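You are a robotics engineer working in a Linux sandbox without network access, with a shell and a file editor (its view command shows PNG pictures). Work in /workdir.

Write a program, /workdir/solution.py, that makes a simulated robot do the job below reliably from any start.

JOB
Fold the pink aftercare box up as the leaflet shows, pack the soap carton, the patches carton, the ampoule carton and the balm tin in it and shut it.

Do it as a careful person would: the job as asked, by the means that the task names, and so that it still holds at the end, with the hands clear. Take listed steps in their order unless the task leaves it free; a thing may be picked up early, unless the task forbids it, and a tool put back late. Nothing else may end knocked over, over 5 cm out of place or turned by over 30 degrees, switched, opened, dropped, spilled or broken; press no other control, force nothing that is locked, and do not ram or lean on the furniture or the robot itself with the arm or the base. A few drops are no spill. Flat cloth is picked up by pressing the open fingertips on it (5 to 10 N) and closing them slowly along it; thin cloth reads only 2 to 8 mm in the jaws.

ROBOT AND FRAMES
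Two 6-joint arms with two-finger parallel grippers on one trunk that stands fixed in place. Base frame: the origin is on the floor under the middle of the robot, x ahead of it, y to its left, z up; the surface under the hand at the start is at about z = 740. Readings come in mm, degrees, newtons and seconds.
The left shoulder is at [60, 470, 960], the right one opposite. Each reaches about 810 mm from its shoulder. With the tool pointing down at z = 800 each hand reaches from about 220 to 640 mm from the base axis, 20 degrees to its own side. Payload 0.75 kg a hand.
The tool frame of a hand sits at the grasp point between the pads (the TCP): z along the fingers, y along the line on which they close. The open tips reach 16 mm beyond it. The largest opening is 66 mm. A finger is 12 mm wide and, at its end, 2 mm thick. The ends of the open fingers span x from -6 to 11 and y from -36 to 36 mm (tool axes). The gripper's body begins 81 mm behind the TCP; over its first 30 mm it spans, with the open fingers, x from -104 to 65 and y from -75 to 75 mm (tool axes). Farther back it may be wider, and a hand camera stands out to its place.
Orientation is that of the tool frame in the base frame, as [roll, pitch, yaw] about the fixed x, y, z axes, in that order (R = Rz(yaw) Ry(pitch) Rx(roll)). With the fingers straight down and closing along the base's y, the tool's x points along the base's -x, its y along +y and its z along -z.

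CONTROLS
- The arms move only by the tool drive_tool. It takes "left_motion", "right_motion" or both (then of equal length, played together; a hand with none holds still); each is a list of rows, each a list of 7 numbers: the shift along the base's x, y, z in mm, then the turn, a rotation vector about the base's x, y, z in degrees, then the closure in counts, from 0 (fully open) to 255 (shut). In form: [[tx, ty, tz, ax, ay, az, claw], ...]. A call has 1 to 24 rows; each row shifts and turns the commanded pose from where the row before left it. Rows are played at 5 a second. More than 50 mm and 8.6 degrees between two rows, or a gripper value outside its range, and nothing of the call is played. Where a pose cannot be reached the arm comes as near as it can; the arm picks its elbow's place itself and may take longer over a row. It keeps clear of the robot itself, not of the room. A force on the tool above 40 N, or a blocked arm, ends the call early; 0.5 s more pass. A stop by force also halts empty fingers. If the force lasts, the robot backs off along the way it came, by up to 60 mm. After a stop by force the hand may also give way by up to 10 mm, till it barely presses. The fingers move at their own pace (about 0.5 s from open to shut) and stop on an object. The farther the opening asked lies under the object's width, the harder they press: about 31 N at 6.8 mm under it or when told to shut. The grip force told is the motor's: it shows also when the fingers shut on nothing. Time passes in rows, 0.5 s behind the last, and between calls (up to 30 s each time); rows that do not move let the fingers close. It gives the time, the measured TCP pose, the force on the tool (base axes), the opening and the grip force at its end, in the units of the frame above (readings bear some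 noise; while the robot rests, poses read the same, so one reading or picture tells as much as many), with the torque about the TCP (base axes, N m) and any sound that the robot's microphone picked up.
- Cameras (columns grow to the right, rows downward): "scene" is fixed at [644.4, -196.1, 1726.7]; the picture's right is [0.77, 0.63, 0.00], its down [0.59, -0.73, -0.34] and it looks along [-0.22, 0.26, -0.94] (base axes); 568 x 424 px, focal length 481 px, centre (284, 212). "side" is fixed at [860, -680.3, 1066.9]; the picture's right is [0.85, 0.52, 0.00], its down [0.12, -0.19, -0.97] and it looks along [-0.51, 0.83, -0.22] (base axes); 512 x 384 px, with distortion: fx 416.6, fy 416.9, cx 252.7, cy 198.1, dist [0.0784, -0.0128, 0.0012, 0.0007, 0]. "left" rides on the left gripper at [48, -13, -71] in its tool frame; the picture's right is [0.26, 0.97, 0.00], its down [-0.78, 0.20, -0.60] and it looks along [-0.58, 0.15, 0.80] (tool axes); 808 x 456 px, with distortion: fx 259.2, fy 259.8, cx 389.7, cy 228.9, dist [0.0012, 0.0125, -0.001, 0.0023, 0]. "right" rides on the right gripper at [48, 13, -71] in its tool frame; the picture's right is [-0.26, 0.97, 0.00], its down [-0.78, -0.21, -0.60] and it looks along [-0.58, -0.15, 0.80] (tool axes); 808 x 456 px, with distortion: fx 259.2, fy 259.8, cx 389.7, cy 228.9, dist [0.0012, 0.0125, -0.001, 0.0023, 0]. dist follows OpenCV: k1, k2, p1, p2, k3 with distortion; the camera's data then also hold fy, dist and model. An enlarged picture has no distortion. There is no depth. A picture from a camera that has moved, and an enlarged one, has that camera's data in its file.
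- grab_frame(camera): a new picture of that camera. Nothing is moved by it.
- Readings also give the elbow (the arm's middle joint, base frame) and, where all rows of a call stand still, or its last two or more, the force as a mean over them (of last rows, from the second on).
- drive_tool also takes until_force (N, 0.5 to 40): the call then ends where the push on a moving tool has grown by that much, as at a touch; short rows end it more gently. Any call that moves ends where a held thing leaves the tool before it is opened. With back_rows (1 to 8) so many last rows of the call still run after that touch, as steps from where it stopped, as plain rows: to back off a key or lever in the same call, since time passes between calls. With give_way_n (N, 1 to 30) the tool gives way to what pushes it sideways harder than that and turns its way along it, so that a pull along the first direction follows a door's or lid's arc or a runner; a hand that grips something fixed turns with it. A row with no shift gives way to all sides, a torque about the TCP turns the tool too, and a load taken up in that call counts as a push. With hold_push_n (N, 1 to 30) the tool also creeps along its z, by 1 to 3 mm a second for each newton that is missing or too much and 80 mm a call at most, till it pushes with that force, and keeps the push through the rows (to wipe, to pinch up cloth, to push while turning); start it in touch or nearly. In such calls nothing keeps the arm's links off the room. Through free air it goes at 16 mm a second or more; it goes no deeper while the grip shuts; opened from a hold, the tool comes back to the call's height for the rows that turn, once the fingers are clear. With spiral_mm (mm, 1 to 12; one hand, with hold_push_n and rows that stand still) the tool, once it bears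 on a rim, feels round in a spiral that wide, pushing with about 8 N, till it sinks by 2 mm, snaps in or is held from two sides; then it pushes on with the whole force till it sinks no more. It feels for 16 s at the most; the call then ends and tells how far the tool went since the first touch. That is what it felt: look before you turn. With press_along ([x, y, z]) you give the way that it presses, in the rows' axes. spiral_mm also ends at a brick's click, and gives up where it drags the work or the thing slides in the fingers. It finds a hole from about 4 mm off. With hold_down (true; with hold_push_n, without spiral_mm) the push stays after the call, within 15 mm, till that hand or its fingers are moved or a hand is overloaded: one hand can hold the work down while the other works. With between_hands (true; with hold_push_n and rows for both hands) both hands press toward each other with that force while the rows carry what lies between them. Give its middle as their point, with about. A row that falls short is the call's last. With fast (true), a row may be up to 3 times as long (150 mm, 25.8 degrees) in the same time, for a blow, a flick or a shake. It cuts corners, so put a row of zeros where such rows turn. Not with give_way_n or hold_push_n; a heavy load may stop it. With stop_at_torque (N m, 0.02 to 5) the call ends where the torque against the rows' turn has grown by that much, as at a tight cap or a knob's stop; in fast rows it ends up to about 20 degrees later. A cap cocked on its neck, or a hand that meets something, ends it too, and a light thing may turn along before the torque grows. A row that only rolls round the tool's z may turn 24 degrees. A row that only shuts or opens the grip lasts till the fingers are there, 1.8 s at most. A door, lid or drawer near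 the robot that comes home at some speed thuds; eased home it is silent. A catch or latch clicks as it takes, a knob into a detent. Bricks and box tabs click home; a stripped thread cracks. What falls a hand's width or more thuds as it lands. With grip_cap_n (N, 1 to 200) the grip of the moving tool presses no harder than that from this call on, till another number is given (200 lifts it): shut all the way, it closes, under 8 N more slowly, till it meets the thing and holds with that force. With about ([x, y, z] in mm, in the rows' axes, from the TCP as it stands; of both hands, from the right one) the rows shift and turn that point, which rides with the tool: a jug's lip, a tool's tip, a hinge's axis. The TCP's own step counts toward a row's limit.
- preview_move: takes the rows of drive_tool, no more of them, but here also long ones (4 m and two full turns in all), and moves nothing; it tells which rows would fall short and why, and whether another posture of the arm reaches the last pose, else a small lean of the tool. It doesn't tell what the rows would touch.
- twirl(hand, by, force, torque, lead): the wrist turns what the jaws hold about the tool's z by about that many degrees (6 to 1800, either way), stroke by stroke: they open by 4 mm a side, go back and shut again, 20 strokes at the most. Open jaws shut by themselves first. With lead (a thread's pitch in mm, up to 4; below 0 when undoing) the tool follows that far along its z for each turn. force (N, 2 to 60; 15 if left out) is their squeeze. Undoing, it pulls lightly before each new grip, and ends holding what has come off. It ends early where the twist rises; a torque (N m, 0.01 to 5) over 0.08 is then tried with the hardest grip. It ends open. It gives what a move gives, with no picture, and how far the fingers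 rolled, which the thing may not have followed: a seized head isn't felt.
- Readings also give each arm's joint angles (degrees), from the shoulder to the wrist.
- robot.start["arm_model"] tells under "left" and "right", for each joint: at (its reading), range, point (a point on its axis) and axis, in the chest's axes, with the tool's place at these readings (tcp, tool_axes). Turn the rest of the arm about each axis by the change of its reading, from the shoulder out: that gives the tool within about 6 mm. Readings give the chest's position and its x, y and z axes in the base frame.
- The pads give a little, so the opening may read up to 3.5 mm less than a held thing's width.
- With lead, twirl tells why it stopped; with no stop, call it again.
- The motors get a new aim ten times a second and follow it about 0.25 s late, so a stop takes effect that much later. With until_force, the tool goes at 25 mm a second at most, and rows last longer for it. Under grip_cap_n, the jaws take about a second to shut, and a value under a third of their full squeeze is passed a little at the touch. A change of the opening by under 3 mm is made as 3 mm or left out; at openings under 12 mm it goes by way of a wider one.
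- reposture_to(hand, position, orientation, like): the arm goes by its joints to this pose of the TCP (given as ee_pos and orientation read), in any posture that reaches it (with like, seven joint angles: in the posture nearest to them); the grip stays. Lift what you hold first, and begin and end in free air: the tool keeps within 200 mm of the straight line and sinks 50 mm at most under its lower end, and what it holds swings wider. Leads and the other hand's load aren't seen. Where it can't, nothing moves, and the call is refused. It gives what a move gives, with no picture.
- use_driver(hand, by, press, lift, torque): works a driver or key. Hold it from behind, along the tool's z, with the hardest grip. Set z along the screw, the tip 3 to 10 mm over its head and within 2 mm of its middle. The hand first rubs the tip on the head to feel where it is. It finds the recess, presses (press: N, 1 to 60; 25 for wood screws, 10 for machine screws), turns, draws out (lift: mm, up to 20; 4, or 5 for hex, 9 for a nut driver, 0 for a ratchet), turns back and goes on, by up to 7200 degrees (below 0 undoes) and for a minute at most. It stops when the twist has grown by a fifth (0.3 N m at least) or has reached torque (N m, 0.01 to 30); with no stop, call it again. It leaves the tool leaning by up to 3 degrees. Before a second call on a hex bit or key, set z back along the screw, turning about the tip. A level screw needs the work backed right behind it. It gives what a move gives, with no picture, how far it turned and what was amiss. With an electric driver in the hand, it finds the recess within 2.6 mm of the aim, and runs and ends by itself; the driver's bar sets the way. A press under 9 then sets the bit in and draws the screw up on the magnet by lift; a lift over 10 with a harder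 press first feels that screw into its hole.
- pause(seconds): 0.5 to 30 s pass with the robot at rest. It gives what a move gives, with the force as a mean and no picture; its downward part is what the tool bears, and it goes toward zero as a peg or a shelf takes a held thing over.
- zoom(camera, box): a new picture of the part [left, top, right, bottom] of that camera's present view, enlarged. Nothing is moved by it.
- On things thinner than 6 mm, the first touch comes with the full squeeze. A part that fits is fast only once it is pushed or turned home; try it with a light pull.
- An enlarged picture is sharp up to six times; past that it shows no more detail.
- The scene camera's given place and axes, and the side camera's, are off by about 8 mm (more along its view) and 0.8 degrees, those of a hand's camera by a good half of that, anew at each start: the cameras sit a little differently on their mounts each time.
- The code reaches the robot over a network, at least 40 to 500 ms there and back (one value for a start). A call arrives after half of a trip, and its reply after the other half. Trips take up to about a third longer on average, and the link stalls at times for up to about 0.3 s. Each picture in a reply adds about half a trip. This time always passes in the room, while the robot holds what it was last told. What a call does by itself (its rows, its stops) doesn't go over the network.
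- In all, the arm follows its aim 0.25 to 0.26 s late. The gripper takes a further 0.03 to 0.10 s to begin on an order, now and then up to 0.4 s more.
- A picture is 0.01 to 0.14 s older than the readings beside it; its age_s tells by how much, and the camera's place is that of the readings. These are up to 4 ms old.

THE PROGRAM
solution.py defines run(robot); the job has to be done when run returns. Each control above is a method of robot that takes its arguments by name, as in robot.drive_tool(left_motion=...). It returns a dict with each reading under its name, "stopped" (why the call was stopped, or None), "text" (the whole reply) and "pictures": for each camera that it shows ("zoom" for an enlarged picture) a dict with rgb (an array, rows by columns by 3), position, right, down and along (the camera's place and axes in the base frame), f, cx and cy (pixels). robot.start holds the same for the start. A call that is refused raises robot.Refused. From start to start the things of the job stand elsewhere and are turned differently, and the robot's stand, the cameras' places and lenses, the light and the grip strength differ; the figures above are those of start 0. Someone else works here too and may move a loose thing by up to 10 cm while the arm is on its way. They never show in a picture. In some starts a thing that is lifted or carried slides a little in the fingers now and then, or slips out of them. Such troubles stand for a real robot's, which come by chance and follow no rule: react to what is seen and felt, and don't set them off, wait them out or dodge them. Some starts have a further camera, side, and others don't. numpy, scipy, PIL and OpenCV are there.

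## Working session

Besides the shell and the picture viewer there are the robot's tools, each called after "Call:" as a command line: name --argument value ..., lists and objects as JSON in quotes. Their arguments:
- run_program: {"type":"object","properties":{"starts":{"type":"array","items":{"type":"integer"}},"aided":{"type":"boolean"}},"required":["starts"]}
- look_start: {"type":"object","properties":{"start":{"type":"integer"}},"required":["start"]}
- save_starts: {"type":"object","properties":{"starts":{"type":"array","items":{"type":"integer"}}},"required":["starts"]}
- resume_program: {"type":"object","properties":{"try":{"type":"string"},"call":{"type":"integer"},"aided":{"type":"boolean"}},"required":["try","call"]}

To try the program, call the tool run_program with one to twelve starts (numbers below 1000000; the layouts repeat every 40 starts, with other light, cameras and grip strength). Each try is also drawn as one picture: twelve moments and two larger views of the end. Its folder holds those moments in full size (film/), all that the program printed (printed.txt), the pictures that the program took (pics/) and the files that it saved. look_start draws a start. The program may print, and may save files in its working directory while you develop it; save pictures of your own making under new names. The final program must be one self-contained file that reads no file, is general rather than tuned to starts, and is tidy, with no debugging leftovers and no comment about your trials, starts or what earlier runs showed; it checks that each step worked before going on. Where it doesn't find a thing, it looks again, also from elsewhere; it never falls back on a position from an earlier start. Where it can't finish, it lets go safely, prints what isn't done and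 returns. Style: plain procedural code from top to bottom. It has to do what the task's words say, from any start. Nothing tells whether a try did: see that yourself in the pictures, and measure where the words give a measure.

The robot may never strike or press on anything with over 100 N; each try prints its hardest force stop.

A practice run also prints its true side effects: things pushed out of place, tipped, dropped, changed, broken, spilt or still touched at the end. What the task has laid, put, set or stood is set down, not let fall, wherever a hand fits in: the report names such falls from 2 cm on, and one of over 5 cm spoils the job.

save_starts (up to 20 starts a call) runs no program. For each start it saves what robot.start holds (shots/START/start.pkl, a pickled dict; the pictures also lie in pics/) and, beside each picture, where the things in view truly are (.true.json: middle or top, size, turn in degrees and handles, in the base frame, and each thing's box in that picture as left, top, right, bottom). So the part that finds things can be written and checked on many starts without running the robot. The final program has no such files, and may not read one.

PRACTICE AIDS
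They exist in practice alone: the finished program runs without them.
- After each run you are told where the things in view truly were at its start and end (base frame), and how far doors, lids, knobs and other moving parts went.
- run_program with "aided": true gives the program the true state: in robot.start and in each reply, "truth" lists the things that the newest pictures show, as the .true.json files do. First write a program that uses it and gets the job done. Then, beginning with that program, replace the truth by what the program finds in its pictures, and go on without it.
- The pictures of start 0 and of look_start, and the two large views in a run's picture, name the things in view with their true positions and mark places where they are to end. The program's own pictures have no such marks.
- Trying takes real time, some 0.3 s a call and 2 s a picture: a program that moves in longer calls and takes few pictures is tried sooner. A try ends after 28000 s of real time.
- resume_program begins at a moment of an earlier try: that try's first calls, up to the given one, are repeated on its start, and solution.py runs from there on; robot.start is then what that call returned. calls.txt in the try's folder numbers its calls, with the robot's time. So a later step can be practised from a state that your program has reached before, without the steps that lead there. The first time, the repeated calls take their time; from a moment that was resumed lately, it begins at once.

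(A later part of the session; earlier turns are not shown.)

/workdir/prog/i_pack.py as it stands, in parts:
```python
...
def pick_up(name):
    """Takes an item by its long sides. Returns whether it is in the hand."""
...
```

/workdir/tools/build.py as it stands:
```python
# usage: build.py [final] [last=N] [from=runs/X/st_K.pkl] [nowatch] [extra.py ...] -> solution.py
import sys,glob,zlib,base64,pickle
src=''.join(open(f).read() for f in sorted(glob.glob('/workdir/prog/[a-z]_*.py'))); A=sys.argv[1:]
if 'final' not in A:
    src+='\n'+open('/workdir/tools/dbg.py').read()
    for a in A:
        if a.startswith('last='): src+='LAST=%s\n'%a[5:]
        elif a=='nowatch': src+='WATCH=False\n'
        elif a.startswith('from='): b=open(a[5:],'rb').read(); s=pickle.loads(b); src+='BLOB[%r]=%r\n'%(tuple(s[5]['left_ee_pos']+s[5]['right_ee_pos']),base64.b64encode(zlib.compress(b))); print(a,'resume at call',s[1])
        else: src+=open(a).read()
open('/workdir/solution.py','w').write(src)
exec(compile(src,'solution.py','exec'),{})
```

```bash
cd /workdir && python tools/build.py && for r in 092 093 094 095; do for d in runs/${r}_*; do n=$(grep -c -E "^ +(shove|move_aside)" $d/log.txt); k=$(grep -c -E "^ +rake" $d/log.txt); w=$(grep -c " wide " $d/log.txt); p=$(grep -c "pick_up.*False" $d/log.txt); t=$(grep -c "^ *tuck_flap" $d/log.txt); echo -n "$(basename $d | sed s/_start/:/) s$n r$k w$w p$p t$t; "; done; echo; done; python tools/tuck.py 095
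```

```text
092:56 s2 r3 w0 p0 t1; 092:57 s2 r2 w0 p0 t1; 092:58 s2 r2 w0 p0 t2; 092:59 s2 r2 w0 p0 t1; 092:60 s2 r2 w0 p0 t1; 092:61 s2 r2 w0 p0 t1; 092:62 s0 r10 w0 p61 t0; 092:63 s2 r2 w0 p0 t1; 092:64 s0 r0 w21 p0 t0; 092:65 s2 r2 w0 p0 t1; 092:66 s2 r2 w1 p0 t1; 092:67 s0 r10 w0 p50 t0; 
093:44 s1 r1 w0 p0 t0; 093:61 s1 r2 w0 p0 t0; 093:62 s1 r1 w0 p0 t0; 093:64 s1 r1 w0 p0 t0; 093:67 s2 r1 w0 p0 t0; 093:68 s1 r1 w0 p0 t0; 093:69 s1 r3 w0 p0 t0; 093:70 s1 r1 w0 p0 t0; 
094:71 s2 r2 w0 p0 t0; 094:72 s3 r2 w0 p1 t1; 094:73 s0 r0 w0 p0 t0; 094:74 s0 r0 w26 p0 t0; 094:75 s2 r2 w1 p1 t0; 094:76 s2 r3 w0 p0 t0; 094:77 s0 r0 w26 p0 t0; 094:78 s0 r0 w26 p0 t0; 094:79 s2 r2 w0 p0 t0; 094:80 s1 r2 w0 p0 t1; 094:81 s2 r2 w0 p0 t0; 094:82 s0 r0 w26 p0 t0; 
095:73 s2 r2 w0 p0 t1; 095:78 s2 r2 w0 p0 t1; 095:79 s2 r2 w0 p0 t1; 095:83 s0 r2 w0 p0 t1; 095:85 s2 r2 w0 p0 t1; 095:86 s2 r2 w0 p0 t1; 095:87 s2 r2 w0 p0 t1; 095:88 s2 r2 w0 p0 t1; 095:89 s2 r2 w0 p0 t1; 095:90 s2 r2 w0 p0 t1; 095:91 s2 r2 w0 p0 t1; 095:92 s2 r2 w0 p0 t1; 
t73 rear 71(2) 65(-0) 63(-2) 62(-3) 61(-4) slide -8 bw=90(90) lid=59(58) fl=52(52) | r y -3 -2 -0 0 1 2 2 1 1 1 -2 -2 z 0 2 4 4 1 0 1 -1 -1 
t78 rear 75(7) 69(1) 67(-1) 67(-2) 66(-2) slide -8 bw=91(90) lid=59(59) fl=51(52) | r y -2 -0 1 1 2 2 2 3 2 1 1 z -1 -0 3 0 1 1 -2 -2 
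t79 rear 68(-0) 60(-0) 59(-2) 57(-4) 56(-5) slide -8 bw=91(90) lid=56(56) fl=50(50) | r y -0 -2 2 2 3 4 4 3 3 3 2 2 z 1 0 5 3 -0 1 1 -1 -1 
t83 rear 76(7) 81(-2) 79(-3) 78(-4) 76(-6) slide -11 bw=90(90) lid=60(58) fl=50(51) | r y -2 -4 -1 -0 1 2 2 3 2 -2 -2 z 0 2 3 3 3 1 -2 -2 
t85 rear 71(2) 62(-0) 62(-0) 62(-1) 62(-1) slide -6 bw=91(90) lid=58(58) fl=53(54) | r y -1 -0 1 0 3 3 2 2 1 -0 -0 z -0 1 3 0 1 -0 -2 -2 
t86 rear 68(-1) 61(-1) 60(-3) 58(-5) 60(-3) slide -6 bw=89(90) lid=57(55) fl=51(51) | r y -2 -3 0 0 2 3 3 1 2 2 -1 -1 z -2 -4 4 2 -2 0 -0 -2 -2 
t87 rear 69(1) 64(-1) 63(-1) 63(-2) 64(-1) slide -4 bw=91(90) lid=58(59) fl=50(51) | r y -1 -3 -1 0 -0 2 -0 1 2 1 -1 -1 z -1 -0 5 -2 2 0 0 -2 -2 
t88 rear 73(4) slide -31 bw=82(90) lid=51(34) fl=63(56) | r y z 
t88 rear 70(1) 59(-2) 56(-5) 52(-9) 56(-5) slide -1 bw=92(90) lid=44(46) fl=55(56) | r y -2 -2 1 0 2 0 0 -0 -0 0 -2 -2 z 1 6 1 3 1 0 2 -0 -0 
t89 rear 72(3) 65(-0) 64(-1) 64(-2) 65(-0) slide -6 bw=91(90) lid=59(59) fl=50(51) | r y -3 -4 -1 1 1 2 2 1 2 2 -0 -0 z -0 0 4 2 -2 1 1 -2 -2 
t90 rear 75(7) 69(-0) 69(0) 69(0) 69(0) slide -6 bw=92(90) lid=57(59) fl=54(55) | r y 0 0 1 1 2 2 1 1 2 2 1 1 z 0 2 5 1 -1 -1 -0 -1 -1 
t91 rear 69(0) 61(-1) 60(-1) 60(-2) 59(-3) slide -6 bw=88(90) lid=61(58) fl=52(52) | r y 1 -0 2 2 2 2 2 2 3 3 -0 -0 z 2 4 2 2 0 -0 1 -2 -2 
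t92 rear 69(1) 62(-1) 61(-2) 60(-3) 58(-5) slide -9 bw=92(90) lid=59(61) fl=48(49) | r y 0 -0 1 1 2 4 3 3 -1 -1 z -0 2 2 2 3 -1 -1 
```

```bash
cd /workdir && for s in 83 85; do echo == $s; awk '/^STEP 10/{p=1} /^STEP 15/{p=0} p' runs/095_start$s/log.txt | grep -v " item " | cut -c1-120; done; awk '/^STEP 10/{p=1} /^STEP 13/{p=0} p' runs/095_start83/log.txt | grep " item " | cut -c1-110 | head -40
```

```text
== 83
STEP 10 find the items call 683 t 1526
STEP 11 pack the soap carton call 714 t 1572
   pick_up 731 soap carton -> True 
 look 735 put_in_box r   65/0.97/1.2 [317,26,-46] err [-1,-2,0] nudge 0.2 iw=95(102)
STEP 12 pack the patches carton call 742 t 1617
   rake 755 patches carton 40 ->  
   pick_up 774 patches carton -> True 
 look 778 put_in_box r   63/0.95/1.2 [319,28,-46] err [1,0,0] nudge 0.3 iw=95(102)
STEP 13 pack the ampoule carton call 785 t 1691
   rake 800 ampoule carton 75 ->  
   pick_up 812 ampoule carton -> True 
 look 816 put_in_box r   50/0.94/1.2 [318,28,-44] err [-1,-0,1] nudge 0.2 iw=95(102)
STEP 14 pack the balm tin call 823 t 1760
   pick_up 832 balm tin -> True 
 look 836 put_in_box r   127/0.91/0.5 [315,26,-46] err [-3,1,-0] nudge 0.4 iw=95(102)
== 85
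STEP 10 find the items call 602 t 1497
STEP 11 pack the soap carton call 634 t 1554
   pick_up 652 soap carton -> True 
 look 656 put_in_box r   89/0.98/0.8 [318,28,-46] err [6,2,0] nudge 0.1 
STEP 12 pack the patches carton call 663 t 1607
   pick_up 678 balm tin -> True 
   move_aside 683 balm tin ->  
   rake 701 patches carton 85 ->  
   pick_up 716 patches carton -> True 
 look 720 put_in_box r   92/0.96/0.8 [318,28,-46] err [6,1,0] nudge 0.1 
STEP 13 pack the ampoule carton call 727 t 1737
   pick_up 739 balm tin -> True 
   move_aside 744 balm tin ->  
   rake 759 ampoule carton 105 ->  
   pick_up 771 ampoule carton -> True 
 look 775 put_in_box r   85/0.93/0.8 [319,28,-45] err [5,1,-0] nudge 0.1 
STEP 14 pack the balm tin call 782 t 1852
   pick_up 791 balm tin -> True 
 look 795 put_in_box r   132/0.91/0.4 [319,30,-45] err [6,4,-0] nudge 0.3 
 item 687 see_item soap  29/39/17 in box [165,13,8] err [-2,-2,0,-2] 
 item 691 see_item soap  29/35/16 in box [163,12,7] err [-4,-2,-1,-0] 
 item 694 see_item patc  22/42/17 in box [284,101,8] err [-3,-2,-0,-1] 
 item 698 see_item patc  21/26/13 in box [284,101,8] err [-3,-2,-0,-1] 
 item 702 see_item ampo  21/26/21 in box [187,121,8] err [-3,-2,0,3] 
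 item 706 see_item ampo  23/26/23 in box [186,121,7] err [-3,-2,-1,-1] 
 item 710 see_item balm  21/39/5 in box [262,-7,7] err [-3,-2,-1,0] 
 item 714 see_item balm  19/37/4 in box [261,-7,8] err [-4,-1,0,0] 
 item 717 see_item patc  20/26/12 in box [283,101,7] err [-4,-1,-1,-1] 
 item 720 see_item ampo  20/26/20 in box [185,120,7] err [-4,-1,-0,-1] 
 item 723 see_item balm  24/39/8 in box [262,-6,7] err [-2,-2,-1,0] 
 item 726 see_item soap  29/35/17 in box [164,12,8] err [-3,-2,-0,-1] 
 item 729 pick_up soap  13/17/0 in box [163,12,7] err [-4,-2,-1,1] 
 item 742 pack soap  18/25/0 in box [-38,26,7] err [-5,0,4,0] 
 item 746 see_item ampo  20/26/21 in box [183,124,7] err [-3,-2,-0,-0] 
 item 749 see_item balm  24/39/8 in box [260,-4,8] err [-3,-1,-0,0] 
 item 752 see_item patc  23/42/17 in box [281,103,8] err [-4,-2,-0,-1] 
 item 755 rake patc FAILED 5/13/0 in box [290,66,6] err [27,-33,-2,-89] 
 item 759 see_item ampo  20/26/20 in box [183,124,7] err [-4,-2,-0,-1] 
 item 762 see_item balm  22/39/8 in box [260,-3,8] err [-2,-1,-0,0] 
 item 765 see_item patc  11/15/2 in box [246,65,8] err [-4,-2,-0,-1] 
 item 769 see_item patc  23/42/18 in box [248,66,7] err [-1,-3,-1,-3] 
 item 772 pick_up patc  12/20/3 in box [245,65,8] err [-5,-2,0,0] 
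 item 785 pack patc  23/24/-0 in box [38,25,7] err [-3,2,4,1] 
```

Call:
run_program --starts '[93,95,105,106,107,108,109,110,111,112,113,114]' --aided true

```text
start 93: the program ran to its end; ended at 1766 s after 839 calls; force stops 0; side effects: none; picture: runs/097_start93/film.png
truly, at the start (base frame, mm): pink aftercare box middle [356.0, 116.0, 741.0], turned -48.0 degrees; soap carton middle [468.0, -81.0, 758.0], turned -48.0 degrees; pink aftercare box inside top [358.0, 117.0, 743.0], turned -48.0 degrees; patches carton middle [616.0, -83.0, 757.0], turned -48.0 degrees; ampoule carton middle [550.0, -8.0, 757.0], turned -48.0 degrees; balm tin middle [534.0, -156.0, 757.0], turned -48.0 degrees; pink aftercare box front wall middle [288.0, 54.0, 741.0], turned to -0.0 degrees (shut 90.0, open 0.0); pink aftercare box wall top middle [266.0, 35.0, 741.0], turned to -0.0 degrees (shut 90.0, open 0.0); pink aftercare box left side middle [281.0, 199.0, 741.0], turned to -0.0 degrees (shut 90.0, open 0.0); pink aftercare box back wall middle [425.0, 177.0, 741.0], turned to -0.0 degrees (shut 90.0, open 0.0); pink aftercare box right side middle [431.0, 32.0, 741.0], turned to -0.0 degrees (shut 90.0, open 0.0); pink aftercare box left front ear middle [213.0, 137.0, 741.0], turned to -0.0 degrees (shut 90.0, open 0.0); pink aftercare box inner wall middle [245.0, 16.0, 741.0], turned to -0.0 degrees (shut 90.0, open 0.0); pink aftercare box right front ear middle [362.0, -29.0, 741.0], turned to -0.0 degrees (shut 90.0, open 0.0); pink aftercare box left back ear middle [350.0, 260.0, 741.0], turned to 0.0 degrees (shut 90.0, open 0.0); pink aftercare box right back ear middle [499.0, 94.0, 741.0], turned to 0.0 degrees (shut 90.0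, open 0.0)
truly, at the end (base frame, mm): pink aftercare box middle [339.0, 56.0, 741.0], turned -41.0 degrees; soap carton middle [333.0, 99.0, 753.0], turned -41.0 degrees; pink aftercare box inside top [340.0, 57.0, 743.0], turned -41.0 degrees; patches carton middle [385.0, 54.0, 752.0], turned -41.0 degrees; ampoule carton middle [355.0, 14.0, 752.0], turned -41.0 degrees; balm tin middle [299.0, 62.0, 752.0], turned -33.0 degrees; pink aftercare box left back ear middle [336.0, 142.0, 767.0], turned to 89.4 degrees (shut 90.0, open 0.0); pink aftercare box left lid wing middle [279.0, 112.0, 773.0], turned to 89.9 degrees (shut 90.0, open 0.0); pink aftercare box left side middle [273.0, 112.0, 767.0], turned to 89.7 degrees (shut 90.0, open 0.0); pink aftercare box back wall middle [383.0, 107.0, 767.0], turned to 87.6 degrees (shut 90.0, open 0.0); pink aftercare box lid middle [343.0, 61.0, 792.0], turned to 93.1 degrees (shut 90.0, open 0.0); pink aftercare box right back ear middle [424.0, 66.0, 767.0], turned to 89.4 degrees (shut 90.0, open 0.0); pink aftercare box left front ear middle [254.0, 45.0, 767.0], turned to 89.6 degrees (shut 90.0, open 0.0); pink aftercare box right front ear middle [341.0, -30.0, 767.0], turned to 89.6 degrees (shut 90.0, open 0.0); pink aftercare box wall top middle [297.0, 7.0, 792.0], turned to 92.4 degrees (shut 90.0, open 0.0); pink aftercare box lid flap middle [302.0, 14.0, 770.0], turned to 86.2 degrees (shut 90.0, open 0.0)
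truly, parts that move: pink aftercare box front wall turns from 90 (shut) to 0 (open) degrees: -0 at the start, -0.1 to 90.9 on the way, 89.5 at the end; pink aftercare box wall top turns from 90 (shut) to 0 (open) degrees: -0 at the start, -0.2 to 93.1 on the way, 92.4 at the end; pink aftercare box left side turns from 90 (shut) to 0 (open) degrees: -0 at the start, -0 to 140.6 on the way, 89.7 at the end; pink aftercare box back wall turns from 90 (shut) to 0 (open) degrees: -0 at the start, -3 to 90.5 on the way, 87.6 at the end; pink aftercare box right side turns from 90 (shut) to 0 (open) degrees: -0 at the start, -0 to 139.8 on the way, 89.7 at the end; pink aftercare box left front ear turns from 90 (shut) to 0 (open) degrees: -0 at the start, -11.7 to 131.6 on the way, 89.6 at the end; pink aftercare box inner wall turns from 90 (shut) to 0 (open) degrees: -0 at the start, -0 to 120.4 on the way, 87.2 at the end; pink aftercare box right front ear turns from 90 (shut) to 0 (open) degrees: -0 at the start, -10.8 to 135.7 on the way, 89.6 at the end

start 95: the program ran to its end; ended at 1766 s after 885 calls; force stops 0; side effects: none; picture: runs/097_start95/film.png
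truly, at the start (base frame, mm): pink aftercare box middle [341.0, 141.0, 741.0], turned -80.0 degrees; soap carton middle [468.0, -56.0, 758.0], turned -66.0 degrees; pink aftercare box inside top [342.0, 141.0, 743.0], turned -80.0 degrees; patches carton middle [609.0, -102.0, 757.0], turned -66.0 degrees; ampoule carton middle [568.0, -11.0, 757.0], turned -66.0 degrees; balm tin middle [509.0, -147.0, 757.0], turned -66.0 degrees; pink aftercare box right front ear middle [269.0, 15.0, 741.0], turned to -0.0 degrees (shut 90.0, open 0.0); pink aftercare box right side middle [360.0, 30.0, 741.0], turned to -0.0 degrees (shut 90.0, open 0.0); pink aftercare box front wall middle [250.0, 125.0, 741.0], turned to -0.0 degrees (shut 90.0, open 0.0); pink aftercare box left side middle [322.0, 251.0, 741.0], turned to -0.0 degrees (shut 90.0, open 0.0); pink aftercare box wall top middle [221.0, 120.0, 741.0], turned to -0.0 degrees (shut 90.0, open 0.0); pink aftercare box back wall middle [432.0, 157.0, 741.0], turned to -0.0 degrees (shut 90.0, open 0.0); aftercare board middle [539.0, -79.0, 744.0], turned -66.0 degrees; pink aftercare box right back ear middle [450.0, 46.0, 741.0], turned to 0.0 degrees (shut 90.0, open 0.0); pink aftercare box left front ear middle [231.0, 236.0, 741.0], turned to -0.0 degrees (shut 90.0, open 0.0); pink aftercare box inner wall middle [193.0, 116.0, 741.0], turned to -0.0 degrees (shut 90.0, open 0.0)
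truly, at the end (base frame, mm): pink aftercare box middle [348.0, 53.0, 741.0], turned -42.0 degrees; soap carton middle [343.0, 100.0, 753.0], turned -42.0 degrees; pink aftercare box inside top [349.0, 54.0, 743.0], turned -42.0 degrees; patches carton middle [398.0, 51.0, 752.0], turned -42.0 degrees; ampoule carton middle [362.0, 17.0, 752.0], turned -41.0 degrees; balm tin middle [307.0, 57.0, 752.0], turned -53.0 degrees; pink aftercare box left back ear middle [347.0, 139.0, 767.0], turned to 89.5 degrees (shut 90.0, open 0.0); pink aftercare box left lid wing middle [290.0, 112.0, 772.0], turned to 89.2 degrees (shut 90.0, open 0.0); pink aftercare box left side middle [284.0, 111.0, 767.0], turned to 89.7 degrees (shut 90.0, open 0.0); pink aftercare box back wall middle [393.0, 103.0, 767.0], turned to 87.6 degrees (shut 90.0, open 0.0); pink aftercare box lid middle [353.0, 58.0, 791.0], turned to 93.7 degrees (shut 90.0, open 0.0); pink aftercare box right back ear middle [433.0, 61.0, 767.0], turned to 89.5 degrees (shut 90.0, open 0.0); pink aftercare box right front ear middle [348.0, -32.0, 767.0], turned to 89.6 degrees (shut 90.0, open 0.0); pink aftercare box left front ear middle [263.0, 45.0, 767.0], turned to 89.6 degrees (shut 90.0, open 0.0); pink aftercare box wall top middle [305.0, 6.0, 792.0], turned to 93.9 degrees (shut 90.0, open 0.0); pink aftercare box lid flap middle [310.0, 12.0, 769.0], turned to 84.6 degrees (shut 90.0, open 0.0)
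truly, parts that move: pink aftercare box right front ear turns from 90 (shut) to 0 (open) degrees: -0 at the start, -20.5 to 135.2 on the way, 89.6 at the end; pink aftercare box right side turns from 90 (shut) to 0 (open) degrees: -0 at the start, -0 to 143.6 on the way, 89.7 at the end; pink aftercare box front wall turns from 90 (shut) to 0 (open) degrees: -0 at the start, -0.1 to 90.7 on the way, 89.5 at the end; pink aftercare box left side turns from 90 (shut) to 0 (open) degrees: -0 at the start, -0 to 141.6 on the way, 89.7 at the end; pink aftercare box wall top turns from 90 (shut) to 0 (open) degrees: -0 at the start, -0.2 to 93.9 on the way, 93.9 at the end; pink aftercare box back wall turns from 90 (shut) to 0 (open) degrees: -0 at the start, -3 to 90.5 on the way, 87.6 at the end; pink aftercare box right back ear turns from 90 (shut) to 0 (open) degrees: 0 at the start, -20.5 to 144 on the way, 89.5 at the end; pink aftercare box left front ear turns from 90 (shut) to 0 (open) degrees: -0 at the start, -14.6 to 134 on the way, 89.6 at the end

start 105: the program ran to its end; ended at 1809 s after 842 calls; force stops 0; side effects: none; picture: runs/097_start105/film.png
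truly, at the start (base frame, mm): pink aftercare box middle [303.0, 161.0, 741.0], turned -26.0 degrees; soap carton middle [466.0, -92.0, 758.0], turned -42.0 degrees; pink aftercare box inside top [304.0, 163.0, 743.0], turned -26.0 degrees; patches carton middle [614.0, -78.0, 757.0], turned -42.0 degrees; ampoule carton middle [540.0, -11.0, 757.0], turned -42.0 degrees; balm tin middle [540.0, -159.0, 757.0], turned -42.0 degrees; aftercare board middle [540.0, -85.0, 744.0], turned -42.0 degrees; pink aftercare box right front ear middle [364.0, 29.0, 741.0], turned to -0.0 degrees (shut 90.0, open 0.0); pink aftercare box back wall middle [343.0, 244.0, 741.0], turned to -0.0 degrees (shut 90.0, open 0.0); pink aftercare box right back ear middle [444.0, 195.0, 741.0], turned to 0.0 degrees (shut 90.0, open 0.0); pink aftercare box lid middle [381.0, 323.0, 741.0], turned to -0.0 degrees (shut 90.0, open 0.0); pink aftercare box right side middle [404.0, 113.0, 741.0], turned to -0.0 degrees (shut 90.0, open 0.0); pink aftercare box inner wall middle [238.0, 26.0, 741.0], turned to 0.0 degrees (shut 90.0, open 0.0); pink aftercare box right lid wing middle [473.0, 282.0, 741.0], turned to 0.0 degrees (shut 90.0, open 0.0); pink aftercare box left back ear middle [242.0, 292.0, 741.0], turned to 0.0 degrees (shut 90.0, open 0.0); pink aftercare box left side middle [202.0, 210.0, 741.0], turned to -0.0 degrees (shut 90.0, open 0.0)
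truly, at the end (base frame, mm): pink aftercare box middle [340.0, 55.0, 741.0], turned -42.0 degrees; soap carton middle [336.0, 99.0, 753.0], turned -42.0 degrees; pink aftercare box inside top [341.0, 57.0, 743.0], turned -42.0 degrees; patches carton middle [391.0, 49.0, 752.0], turned -42.0 degrees; ampoule carton middle [353.0, 17.0, 752.0], turned -41.0 degrees; balm tin middle [300.0, 63.0, 752.0], turned -27.0 degrees; pink aftercare box left back ear middle [339.0, 141.0, 767.0], turned to 89.4 degrees (shut 90.0, open 0.0); pink aftercare box left lid wing middle [282.0, 113.0, 773.0], turned to 89.3 degrees (shut 90.0, open 0.0); pink aftercare box left side middle [276.0, 113.0, 767.0], turned to 89.6 degrees (shut 90.0, open 0.0); pink aftercare box back wall middle [385.0, 106.0, 767.0], turned to 87.6 degrees (shut 90.0, open 0.0); pink aftercare box lid middle [345.0, 61.0, 792.0], turned to 93.1 degrees (shut 90.0, open 0.0); pink aftercare box right front ear middle [341.0, -30.0, 767.0], turned to 89.6 degrees (shut 90.0, open 0.0); pink aftercare box right back ear middle [426.0, 64.0, 767.0], turned to 89.4 degrees (shut 90.0, open 0.0); pink aftercare box left front ear middle [255.0, 46.0, 767.0], turned to 89.6 degrees (shut 90.0, open 0.0); pink aftercare box wall top middle [298.0, 8.0, 792.0], turned to 92.9 degrees (shut 90.0, open 0.0); pink aftercare box lid flap middle [303.0, 14.0, 770.0], turned to 85.7 degrees (shut 90.0, open 0.0)
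truly, parts that move: pink aftercare box right front ear turns from 90 (shut) to 0 (open) degrees: -0 at the start, -16.8 to 137.5 on the way, 89.6 at the end; pink aftercare box back wall turns from 90 (shut) to 0 (open) degrees: -0 at the start, -2.5 to 90.5 on the way, 87.6 at the end; pink aftercare box right back ear turns from 90 (shut) to 0 (open) degrees: 0 at the start, -16.8 to 144.2 on the way, 89.4 at the end; pink aftercare box lid turns from 90 (shut) to 0 (open) degrees: -0 at the start, -0.5 to 93.5 on the way, 93.1 at the end; pink aftercare box right side turns from 90 (shut) to 0 (open) degrees: -0 at the start, -0 to 142.2 on the way, 89.6 at the end; pink aftercare box inner wall turns from 90 (shut) to 0 (open) degrees: 0 at the start, 0 to 121.1 on the way, 87.1 at the end; pink aftercare box right lid wing turns from 90 (shut) to 0 (open) degrees: 0 at the start, 0 to 155.6 on the way, 91.9 at the end; pink aftercare box left back ear turns from 90 (shut) to 0 (open) degrees: 0 at the start, -9.8 to 148.7 on the way, 89.4 at the end

start 106: the program ran to its end; ended at 2638 s after 1175 calls; force stops 0; side effects: none; picture: runs/097_start106/film.png
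truly, at the start (base frame, mm): pink aftercare box middle [381.0, 126.0, 741.0], turned -52.0 degrees; soap carton middle [488.0, -91.0, 758.0], turned -49.0 degrees; pink aftercare box inside top [383.0, 127.0, 743.0], turned -52.0 degrees; patches carton middle [637.0, -94.0, 757.0], turned -49.0 degrees; ampoule carton middle [571.0, -18.0, 757.0], turned -49.0 degrees; balm tin middle [554.0, -166.0, 757.0], turned -49.0 degrees; pink aftercare box front wall middle [308.0, 69.0, 741.0], turned to -0.0 degrees (shut 90.0, open 0.0); pink aftercare box wall top middle [286.0, 51.0, 741.0], turned to -0.0 degrees (shut 90.0, open 0.0); pink aftercare box inner wall middle [263.0, 34.0, 741.0], turned to -0.0 degrees (shut 90.0, open 0.0); pink aftercare box left front ear middle [239.0, 157.0, 741.0], turned to -0.0 degrees (shut 90.0, open 0.0); pink aftercare box left side middle [312.0, 214.0, 741.0], turned to -0.0 degrees (shut 90.0, open 0.0); pink aftercare box right front ear middle [377.0, -19.0, 741.0], turned to -0.0 degrees (shut 90.0, open 0.0); pink aftercare box right side middle [450.0, 38.0, 741.0], turned to -0.0 degrees (shut 90.0, open 0.0); pink aftercare box back wall middle [454.0, 183.0, 741.0], turned to -0.0 degrees (shut 90.0, open 0.0); pink aftercare box left back ear middle [385.0, 271.0, 741.0], turned to 0.0 degrees (shut 90.0, open 0.0); aftercare board middle [562.0, -92.0, 744.0], turned -49.0 degrees
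truly, at the end (base frame, mm): pink aftercare box middle [365.0, 51.0, 741.0], turned -43.0 degrees; soap carton middle [363.0, 103.0, 753.0], turned -44.0 degrees; pink aftercare box inside top [366.0, 52.0, 743.0], turned -43.0 degrees; patches carton middle [423.0, 49.0, 752.0], turned -43.0 degrees; ampoule carton middle [385.0, 11.0, 752.0], turned -41.0 degrees; balm tin middle [324.0, 59.0, 752.0], turned -35.0 degrees; pink aftercare box left back ear middle [366.0, 137.0, 767.0], turned to 89.4 degrees (shut 90.0, open 0.0); pink aftercare box left lid wing middle [308.0, 110.0, 773.0], turned to 88.2 degrees (shut 90.0, open 0.0); pink aftercare box left side middle [302.0, 110.0, 767.0], turned to 89.6 degrees (shut 90.0, open 0.0); pink aftercare box back wall middle [411.0, 100.0, 767.0], turned to 87.5 degrees (shut 90.0, open 0.0); pink aftercare box lid middle [370.0, 56.0, 792.0], turned to 93.0 degrees (shut 90.0, open 0.0); pink aftercare box right front ear middle [364.0, -35.0, 767.0], turned to 89.6 degrees (shut 90.0, open 0.0); pink aftercare box left front ear middle [280.0, 43.0, 767.0], turned to 89.6 degrees (shut 90.0, open 0.0); pink aftercare box right back ear middle [451.0, 58.0, 767.0], turned to 89.4 degrees (shut 90.0, open 0.0); pink aftercare box wall top middle [322.0, 4.0, 792.0], turned to 91.8 degrees (shut 90.0, open 0.0); pink aftercare box lid flap middle [328.0, 10.0, 770.0], turned to 86.7 degrees (shut 90.0, open 0.0)
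truly, parts that move: pink aftercare box front wall turns from 90 (shut) to 0 (open) degrees: -0 at the start, -0.2 to 90.8 on the way, 89.4 at the end; pink aftercare box wall top turns from 90 (shut) to 0 (open) degrees: -0 at the start, -0.6 to 93.1 on the way, 91.8 at the end; pink aftercare box inner wall turns from 90 (shut) to 0 (open) degrees: -0 at the start, -0.1 to 123.5 on the way, 87.4 at the end; pink aftercare box left front ear turns from 90 (shut) to 0 (open) degrees: -0 at the start, -11.2 to 132.8 on the way, 89.6 at the end; pink aftercare box left side turns from 90 (shut) to 0 (open) degrees: -0 at the start, -0 to 140.7 on the way, 89.6 at the end; pink aftercare box right front ear turns from 90 (shut) to 0 (open) degrees: -0 at the start, -17.9 to 132.6 on the way, 89.6 at the end; pink aftercare box right side turns from 90 (shut) to 0 (open) degrees: -0 at the start, -0 to 142.6 on the way, 89.6 at the end; pink aftercare box back wall turns from 90 (shut) to 0 (open) degrees: -0 at the start, -3.4 to 90.5 on the way, 87.5 at the end
Trying again: the patches carton has slipped out of the fingers
Could not shut the lid: the lid does not stay shut
Could not shut the lid: the box is not to be seen from near

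start 107: the program ran to its end; ended at 2036 s after 917 calls; force stops 0; side effects: none; picture: runs/097_start107/film.png
truly, at the start (base frame, mm): pink aftercare box middle [328.0, 99.0, 741.0], turned -13.0 degrees; soap carton middle [474.0, -85.0, 758.0], turned -43.0 degrees; pink aftercare box inside top [328.0, 101.0, 743.0], turned -13.0 degrees; patches carton middle [623.0, -74.0, 757.0], turned -43.0 degrees; ampoule carton middle [550.0, -5.0, 757.0], turned -43.0 degrees; balm tin middle [547.0, -154.0, 757.0], turned -43.0 degrees; pink aftercare box left side middle [219.0, 125.0, 741.0], turned to -0.0 degrees (shut 90.0, open 0.0); pink aftercare box front wall middle [307.0, 9.0, 741.0], turned to -0.0 degrees (shut 90.0, open 0.0); pink aftercare box left front ear middle [198.0, 35.0, 741.0], turned to -0.0 degrees (shut 90.0, open 0.0); pink aftercare box wall top middle [300.0, -19.0, 741.0], turned to -0.0 degrees (shut 90.0, open 0.0); pink aftercare box back wall middle [349.0, 189.0, 741.0], turned to -0.0 degrees (shut 90.0, open 0.0); pink aftercare box inner wall middle [294.0, -47.0, 741.0], turned to -0.0 degrees (shut 90.0, open 0.0); pink aftercare box left back ear middle [240.0, 214.0, 741.0], turned to 0.0 degrees (shut 90.0, open 0.0); pink aftercare box right side middle [437.0, 73.0, 741.0], turned to -0.0 degrees (shut 90.0, open 0.0); pink aftercare box right front ear middle [416.0, -17.0, 741.0], turned to -0.0 degrees (shut 90.0, open 0.0); pink aftercare box right back ear middle [458.0, 163.0, 741.0], turned to 0.0 degrees (shut 90.0, open 0.0)
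truly, at the end (base frame, mm): pink aftercare box middle [345.0, 46.0, 741.0], turned -42.0 degrees; soap carton middle [338.0, 91.0, 753.0], turned -43.0 degrees; pink aftercare box inside top [346.0, 47.0, 743.0], turned -42.0 degrees; patches carton middle [393.0, 41.0, 752.0], turned -43.0 degrees; ampoule carton middle [357.0, 7.0, 752.0], turned -42.0 degrees; balm tin middle [305.0, 53.0, 752.0], turned -28.0 degrees; pink aftercare box left back ear middle [344.0, 132.0, 767.0], turned to 89.4 degrees (shut 90.0, open 0.0); pink aftercare box left lid wing middle [286.0, 104.0, 773.0], turned to 89.7 degrees (shut 90.0, open 0.0); pink aftercare box left side middle [280.0, 104.0, 767.0], turned to 89.6 degrees (shut 90.0, open 0.0); pink aftercare box back wall middle [390.0, 96.0, 767.0], turned to 87.5 degrees (shut 90.0, open 0.0); pink aftercare box lid middle [349.0, 51.0, 792.0], turned to 92.6 degrees (shut 90.0, open 0.0); pink aftercare box right front ear middle [345.0, -40.0, 767.0], turned to 89.6 degrees (shut 90.0, open 0.0); pink aftercare box right back ear middle [430.0, 54.0, 767.0], turned to 89.4 degrees (shut 90.0, open 0.0); pink aftercare box left front ear middle [259.0, 37.0, 767.0], turned to 89.6 degrees (shut 90.0, open 0.0); pink aftercare box wall top middle [302.0, -1.0, 792.0], turned to 91.4 degrees (shut 90.0, open 0.0); pink aftercare box lid flap middle [307.0, 5.0, 771.0], turned to 87.0 degrees (shut 90.0, open 0.0)
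truly, parts that move: pink aftercare box left side turns from 90 (shut) to 0 (open) degrees: -0 at the start, -0 to 143.6 on the way, 89.6 at the end; pink aftercare box front wall turns from 90 (shut) to 0 (open) degrees: -0 at the start, -0.1 to 90.7 on the way, 89.4 at the end; pink aftercare box left front ear turns from 90 (shut) to 0 (open) degrees: -0 at the start, -20.5 to 135.7 on the way, 89.6 at the end; pink aftercare box wall top turns from 90 (shut) to 0 (open) degrees: -0 at the start, -0.1 to 92.7 on the way, 91.4 at the end; pink aftercare box back wall turns from 90 (shut) to 0 (open) degrees: -0 at the start, -3.2 to 90.5 on the way, 87.5 at the end; pink aftercare box inner wall turns from 90 (shut) to 0 (open) degrees: -0 at the start, -0.1 to 123.1 on the way, 87.8 at the end; pink aftercare box left back ear turns from 90 (shut) to 0 (open) degrees: 0 at the start, -20.5 to 147.4 on the way, 89.4 at the end; pink aftercare box right side turns from 90 (shut) to 0 (open) degrees: -0 at the start, -0 to 141.9 on the way, 89.6 at the end

start 108: the program ran to its end; ended at 1675 s after 863 calls; force stops 0; side effects: none; picture: runs/097_start108/film.png
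truly, at the start (base frame, mm): pink aftercare box middle [336.0, 94.0, 741.0], turned -43.0 degrees; soap carton middle [473.0, -88.0, 758.0], turned -52.0 degrees; pink aftercare box inside top [337.0, 95.0, 743.0], turned -43.0 degrees; patches carton middle [622.0, -99.0, 757.0], turned -52.0 degrees; ampoule carton middle [560.0, -20.0, 757.0], turned -52.0 degrees; balm tin middle [535.0, -167.0, 757.0], turned -52.0 degrees; pink aftercare box back wall middle [398.0, 162.0, 741.0], turned to -0.0 degrees (shut 90.0, open 0.0); pink aftercare box front wall middle [273.0, 26.0, 741.0], turned to -0.0 degrees (shut 90.0, open 0.0); pink aftercare box left side middle [253.0, 170.0, 741.0], turned to -0.0 degrees (shut 90.0, open 0.0); pink aftercare box right side middle [418.0, 18.0, 741.0], turned to -0.0 degrees (shut 90.0, open 0.0); pink aftercare box wall top middle [254.0, 5.0, 741.0], turned to -0.0 degrees (shut 90.0, open 0.0); pink aftercare box left back ear middle [316.0, 237.0, 741.0], turned to 0.0 degrees (shut 90.0, open 0.0); pink aftercare box right back ear middle [480.0, 85.0, 741.0], turned to 0.0 degrees (shut 90.0, open 0.0); pink aftercare box left front ear middle [191.0, 102.0, 741.0], turned to -0.0 degrees (shut 90.0, open 0.0); pink aftercare box right front ear middle [356.0, -50.0, 741.0], turned to -0.0 degrees (shut 90.0, open 0.0); pink aftercare box inner wall middle [235.0, -16.0, 741.0], turned to -0.0 degrees (shut 90.0, open 0.0)
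truly, at the end (base frame, mm): pink aftercare box middle [346.0, 54.0, 741.0], turned -42.0 degrees; soap carton middle [340.0, 101.0, 753.0], turned -42.0 degrees; pink aftercare box inside top [347.0, 55.0, 743.0], turned -42.0 degrees; patches carton middle [395.0, 49.0, 752.0], turned -43.0 degrees; ampoule carton middle [362.0, 14.0, 752.0], turned -42.0 degrees; balm tin middle [309.0, 59.0, 752.0], turned -36.0 degrees; pink aftercare box left back ear middle [346.0, 140.0, 767.0], turned to 89.4 degrees (shut 90.0, open 0.0); pink aftercare box left lid wing middle [289.0, 112.0, 773.0], turned to 90.4 degrees (shut 90.0, open 0.0); pink aftercare box left side middle [282.0, 112.0, 767.0], turned to 89.6 degrees (shut 90.0, open 0.0); pink aftercare box back wall middle [392.0, 104.0, 767.0], turned to 87.6 degrees (shut 90.0, open 0.0); pink aftercare box lid middle [351.0, 59.0, 792.0], turned to 93.1 degrees (shut 90.0, open 0.0); pink aftercare box right front ear middle [346.0, -31.0, 767.0], turned to 89.6 degrees (shut 90.0, open 0.0); pink aftercare box right back ear middle [432.0, 62.0, 767.0], turned to 89.4 degrees (shut 90.0, open 0.0); pink aftercare box left front ear middle [261.0, 46.0, 767.0], turned to 89.6 degrees (shut 90.0, open 0.0); pink aftercare box wall top middle [304.0, 7.0, 792.0], turned to 92.0 degrees (shut 90.0, open 0.0); pink aftercare box lid flap middle [309.0, 13.0, 770.0], turned to 86.6 degrees (shut 90.0, open 0.0)
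truly, parts that move: pink aftercare box back wall turns from 90 (shut) to 0 (open) degrees: -0 at the start, -2.8 to 90.5 on the way, 87.6 at the end; pink aftercare box front wall turns from 90 (shut) to 0 (open) degrees: -0 at the start, -0.1 to 91.1 on the way, 89.4 at the end; pink aftercare box left side turns from 90 (shut) to 0 (open) degrees: -0 at the start, -0 to 142 on the way, 89.6 at the end; pink aftercare box right side turns from 90 (shut) to 0 (open) degrees: -0 at the start, -0 to 140.5 on the way, 89.6 at the end; pink aftercare box wall top turns from 90 (shut) to 0 (open) degrees: -0 at the start, -0.2 to 93.3 on the way, 92 at the end; pink aftercare box left back ear turns from 90 (shut) to 0 (open) degrees: 0 at the start, -16.1 to 149.4 on the way, 89.4 at the end; pink aftercare box right back ear turns from 90 (shut) to 0 (open) degrees: 0 at the start, -12.4 to 147.1 on the way, 89.4 at the end; pink aftercare box left front ear turns from 90 (shut) to 0 (open) degrees: -0 at the start, -16.1 to 133.9 on the way, 89.6 at the end

start 109: the program ran to its end; ended at 1787 s after 869 calls; force stops 0; side effects: none; picture: runs/097_start109/film.png
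truly, at the start (base frame, mm): pink aftercare box middle [348.0, 79.0, 741.0], turned -26.0 degrees; soap carton middle [477.0, -112.0, 758.0], turned -39.0 degrees; pink aftercare box inside top [349.0, 80.0, 743.0], turned -26.0 degrees; patches carton middle [624.0, -88.0, 757.0], turned -39.0 degrees; ampoule carton middle [546.0, -26.0, 757.0], turned -39.0 degrees; balm tin middle [555.0, -174.0, 757.0], turned -39.0 degrees; pink aftercare box right front ear middle [408.0, -53.0, 741.0], turned to -0.0 degrees (shut 90.0, open 0.0); pink aftercare box inner wall middle [282.0, -56.0, 741.0], turned to -0.0 degrees (shut 90.0, open 0.0); aftercare board middle [550.0, -100.0, 744.0], turned -39.0 degrees; pink aftercare box wall top middle [295.0, -30.0, 741.0], turned to -0.0 degrees (shut 90.0, open 0.0); pink aftercare box front wall middle [308.0, -4.0, 741.0], turned to -0.0 degrees (shut 90.0, open 0.0); pink aftercare box left side middle [247.0, 128.0, 741.0], turned to -0.0 degrees (shut 90.0, open 0.0); pink aftercare box right side middle [449.0, 30.0, 741.0], turned to -0.0 degrees (shut 90.0, open 0.0); pink aftercare box left back ear middle [287.0, 210.0, 741.0], turned to 0.0 degrees (shut 90.0, open 0.0); pink aftercare box left front ear middle [207.0, 44.0, 741.0], turned to -0.0 degrees (shut 90.0, open 0.0); pink aftercare box back wall middle [388.0, 162.0, 741.0], turned to -0.0 degrees (shut 90.0, open 0.0)
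truly, at the end (base frame, mm): pink aftercare box middle [341.0, 48.0, 741.0], turned -43.0 degrees; soap carton middle [339.0, 93.0, 753.0], turned -44.0 degrees; pink aftercare box inside top [343.0, 50.0, 743.0], turned -43.0 degrees; patches carton middle [391.0, 44.0, 752.0], turned -44.0 degrees; ampoule carton middle [357.0, 6.0, 752.0], turned -43.0 degrees; balm tin middle [301.0, 55.0, 752.0], turned -23.0 degrees; pink aftercare box left back ear middle [343.0, 134.0, 767.0], turned to 89.4 degrees (shut 90.0, open 0.0); pink aftercare box left lid wing middle [284.0, 108.0, 773.0], turned to 88.5 degrees (shut 90.0, open 0.0); pink aftercare box left side middle [278.0, 108.0, 767.0], turned to 89.6 degrees (shut 90.0, open 0.0); pink aftercare box back wall middle [388.0, 97.0, 767.0], turned to 87.5 degrees (shut 90.0, open 0.0); pink aftercare box lid middle [346.0, 53.0, 792.0], turned to 93.0 degrees (shut 90.0, open 0.0); pink aftercare box right front ear middle [339.0, -37.0, 767.0], turned to 89.6 degrees (shut 90.0, open 0.0); pink aftercare box right back ear middle [427.0, 54.0, 767.0], turned to 89.4 degrees (shut 90.0, open 0.0); pink aftercare box left front ear middle [256.0, 42.0, 767.0], turned to 89.6 degrees (shut 90.0, open 0.0); pink aftercare box wall top middle [298.0, 2.0, 792.0], turned to 92.0 degrees (shut 90.0, open 0.0); pink aftercare box lid flap middle [303.0, 8.0, 770.0], turned to 86.4 degrees (shut 90.0, open 0.0)
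truly, parts that move: pink aftercare box right front ear turns from 90 (shut) to 0 (open) degrees: -0 at the start, -18.6 to 133.5 on the way, 89.6 at the end; pink aftercare box inner wall turns from 90 (shut) to 0 (open) degrees: -0 at the start, -0.1 to 120.5 on the way, 87.5 at the end; pink aftercare box wall top turns from 90 (shut) to 0 (open) degrees: -0 at the start, -0.4 to 93 on the way, 92 at the end; pink aftercare box front wall turns from 90 (shut) to 0 (open) degrees: -0 at the start, -0.2 to 90.9 on the way, 89.5 at the end; pink aftercare box left side turns from 90 (shut) to 0 (open) degrees: -0 at the start, -0 to 138.7 on the way, 89.6 at the end; pink aftercare box right side turns from 90 (shut) to 0 (open) degrees: -0 at the start, -0 to 142.9 on the way, 89.6 at the end; pink aftercare box left back ear turns from 90 (shut) to 0 (open) degrees: 0 at the start, -8.6 to 146 on the way, 89.4 at the end; pink aftercare box left front ear turns from 90 (shut) to 0 (open) degrees: -0 at the start, -8.7 to 133.2 on the way, 89.6 at the end

start 110: the program ran to its end; ended at 2117 s after 971 calls; force stops 0; side effects: none; picture: runs/097_start110/film.png
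truly, at the start (base frame, mm): pink aftercare box middle [336.0, 112.0, 741.0], turned -50.0 degrees; soap carton middle [444.0, -91.0, 758.0], turned -51.0 degrees; pink aftercare box inside top [337.0, 114.0, 743.0], turned -50.0 degrees; patches carton middle [592.0, -100.0, 757.0], turned -51.0 degrees; ampoule carton middle [530.0, -22.0, 757.0], turned -51.0 degrees; balm tin middle [506.0, -169.0, 757.0], turned -51.0 degrees; pink aftercare box back wall middle [407.0, 171.0, 741.0], turned to -0.0 degrees (shut 90.0, open 0.0); pink aftercare box left side middle [264.0, 199.0, 741.0], turned to -0.0 degrees (shut 90.0, open 0.0); pink aftercare box front wall middle [265.0, 54.0, 741.0], turned to -0.0 degrees (shut 90.0, open 0.0); pink aftercare box left back ear middle [335.0, 257.0, 741.0], turned to 0.0 degrees (shut 90.0, open 0.0); pink aftercare box wall top middle [243.0, 35.0, 741.0], turned to -0.0 degrees (shut 90.0, open 0.0); pink aftercare box right side middle [407.0, 26.0, 741.0], turned to -0.0 degrees (shut 90.0, open 0.0); pink aftercare box left front ear middle [193.0, 140.0, 741.0], turned to -0.0 degrees (shut 90.0, open 0.0); pink aftercare box right back ear middle [478.0, 85.0, 741.0], turned to 0.0 degrees (shut 90.0, open 0.0); pink aftercare box inner wall middle [221.0, 17.0, 741.0], turned to -0.0 degrees (shut 90.0, open 0.0); pink aftercare box right front ear middle [336.0, -33.0, 741.0], turned to -0.0 degrees (shut 90.0, open 0.0)
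truly, at the end (base frame, mm): pink aftercare box middle [341.0, 48.0, 741.0], turned -42.0 degrees; soap carton middle [334.0, 94.0, 753.0], turned -41.0 degrees; pink aftercare box inside top [342.0, 49.0, 743.0], turned -42.0 degrees; patches carton middle [388.0, 44.0, 752.0], turned -42.0 degrees; ampoule carton middle [356.0, 7.0, 752.0], turned -42.0 degrees; balm tin middle [301.0, 52.0, 752.0], turned -37.0 degrees; pink aftercare box left back ear middle [340.0, 134.0, 767.0], turned to 89.4 degrees (shut 90.0, open 0.0); pink aftercare box left lid wing middle [283.0, 106.0, 773.0], turned to 91.5 degrees (shut 90.0, open 0.0); pink aftercare box left side middle [276.0, 106.0, 767.0], turned to 89.6 degrees (shut 90.0, open 0.0); pink aftercare box back wall middle [386.0, 98.0, 767.0], turned to 87.6 degrees (shut 90.0, open 0.0); pink aftercare box lid middle [345.0, 53.0, 792.0], turned to 93.1 degrees (shut 90.0, open 0.0); pink aftercare box right front ear middle [340.0, -37.0, 767.0], turned to 89.6 degrees (shut 90.0, open 0.0); pink aftercare box right back ear middle [426.0, 56.0, 767.0], turned to 89.4 degrees (shut 90.0, open 0.0); pink aftercare box left front ear middle [255.0, 40.0, 767.0], turned to 89.6 degrees (shut 90.0, open 0.0); pink aftercare box wall top middle [298.0, 1.0, 792.0], turned to 90.6 degrees (shut 90.0, open 0.0); pink aftercare box lid flap middle [303.0, 7.0, 770.0], turned to 86.6 degrees (shut 90.0, open 0.0)
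truly, parts that move: pink aftercare box back wall turns from 90 (shut) to 0 (open) degrees: -0 at the start, -3.5 to 90.5 on the way, 87.6 at the end; pink aftercare box left side turns from 90 (shut) to 0 (open) degrees: -0 at the start, -0 to 141.9 on the way, 89.6 at the end; pink aftercare box front wall turns from 90 (shut) to 0 (open) degrees: -0 at the start, -0.1 to 94 on the way, 89.4 at the end; pink aftercare box left back ear turns from 90 (shut) to 0 (open) degrees: 0 at the start, -16.1 to 143.3 on the way, 89.4 at the end; pink aftercare box wall top turns from 90 (shut) to 0 (open) degrees: -0 at the start, -7.3 to 91.8 on the way, 90.6 at the end; pink aftercare box right side turns from 90 (shut) to 0 (open) degrees: -0 at the start, -0 to 139.7 on the way, 89.6 at the end; pink aftercare box left front ear turns from 90 (shut) to 0 (open) degrees: -0 at the start, -16.1 to 132.6 on the way, 89.6 at the end; pink aftercare box right back ear turns from 90 (shut) to 0 (open) degrees: 0 at the start, -10.6 to 142.7 on the way, 89.4 at the end
Could not roll the front wall in: the inner wall meets resistance
Could not roll the front wall in: the far finger has caught on the edge of the inner wall
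Could not roll the front wall in: the inner wall meets resistance

start 111: the program ran to its end; ended at 1854 s after 900 calls; force stops 0; side effects: none; picture: runs/097_start111/film.png
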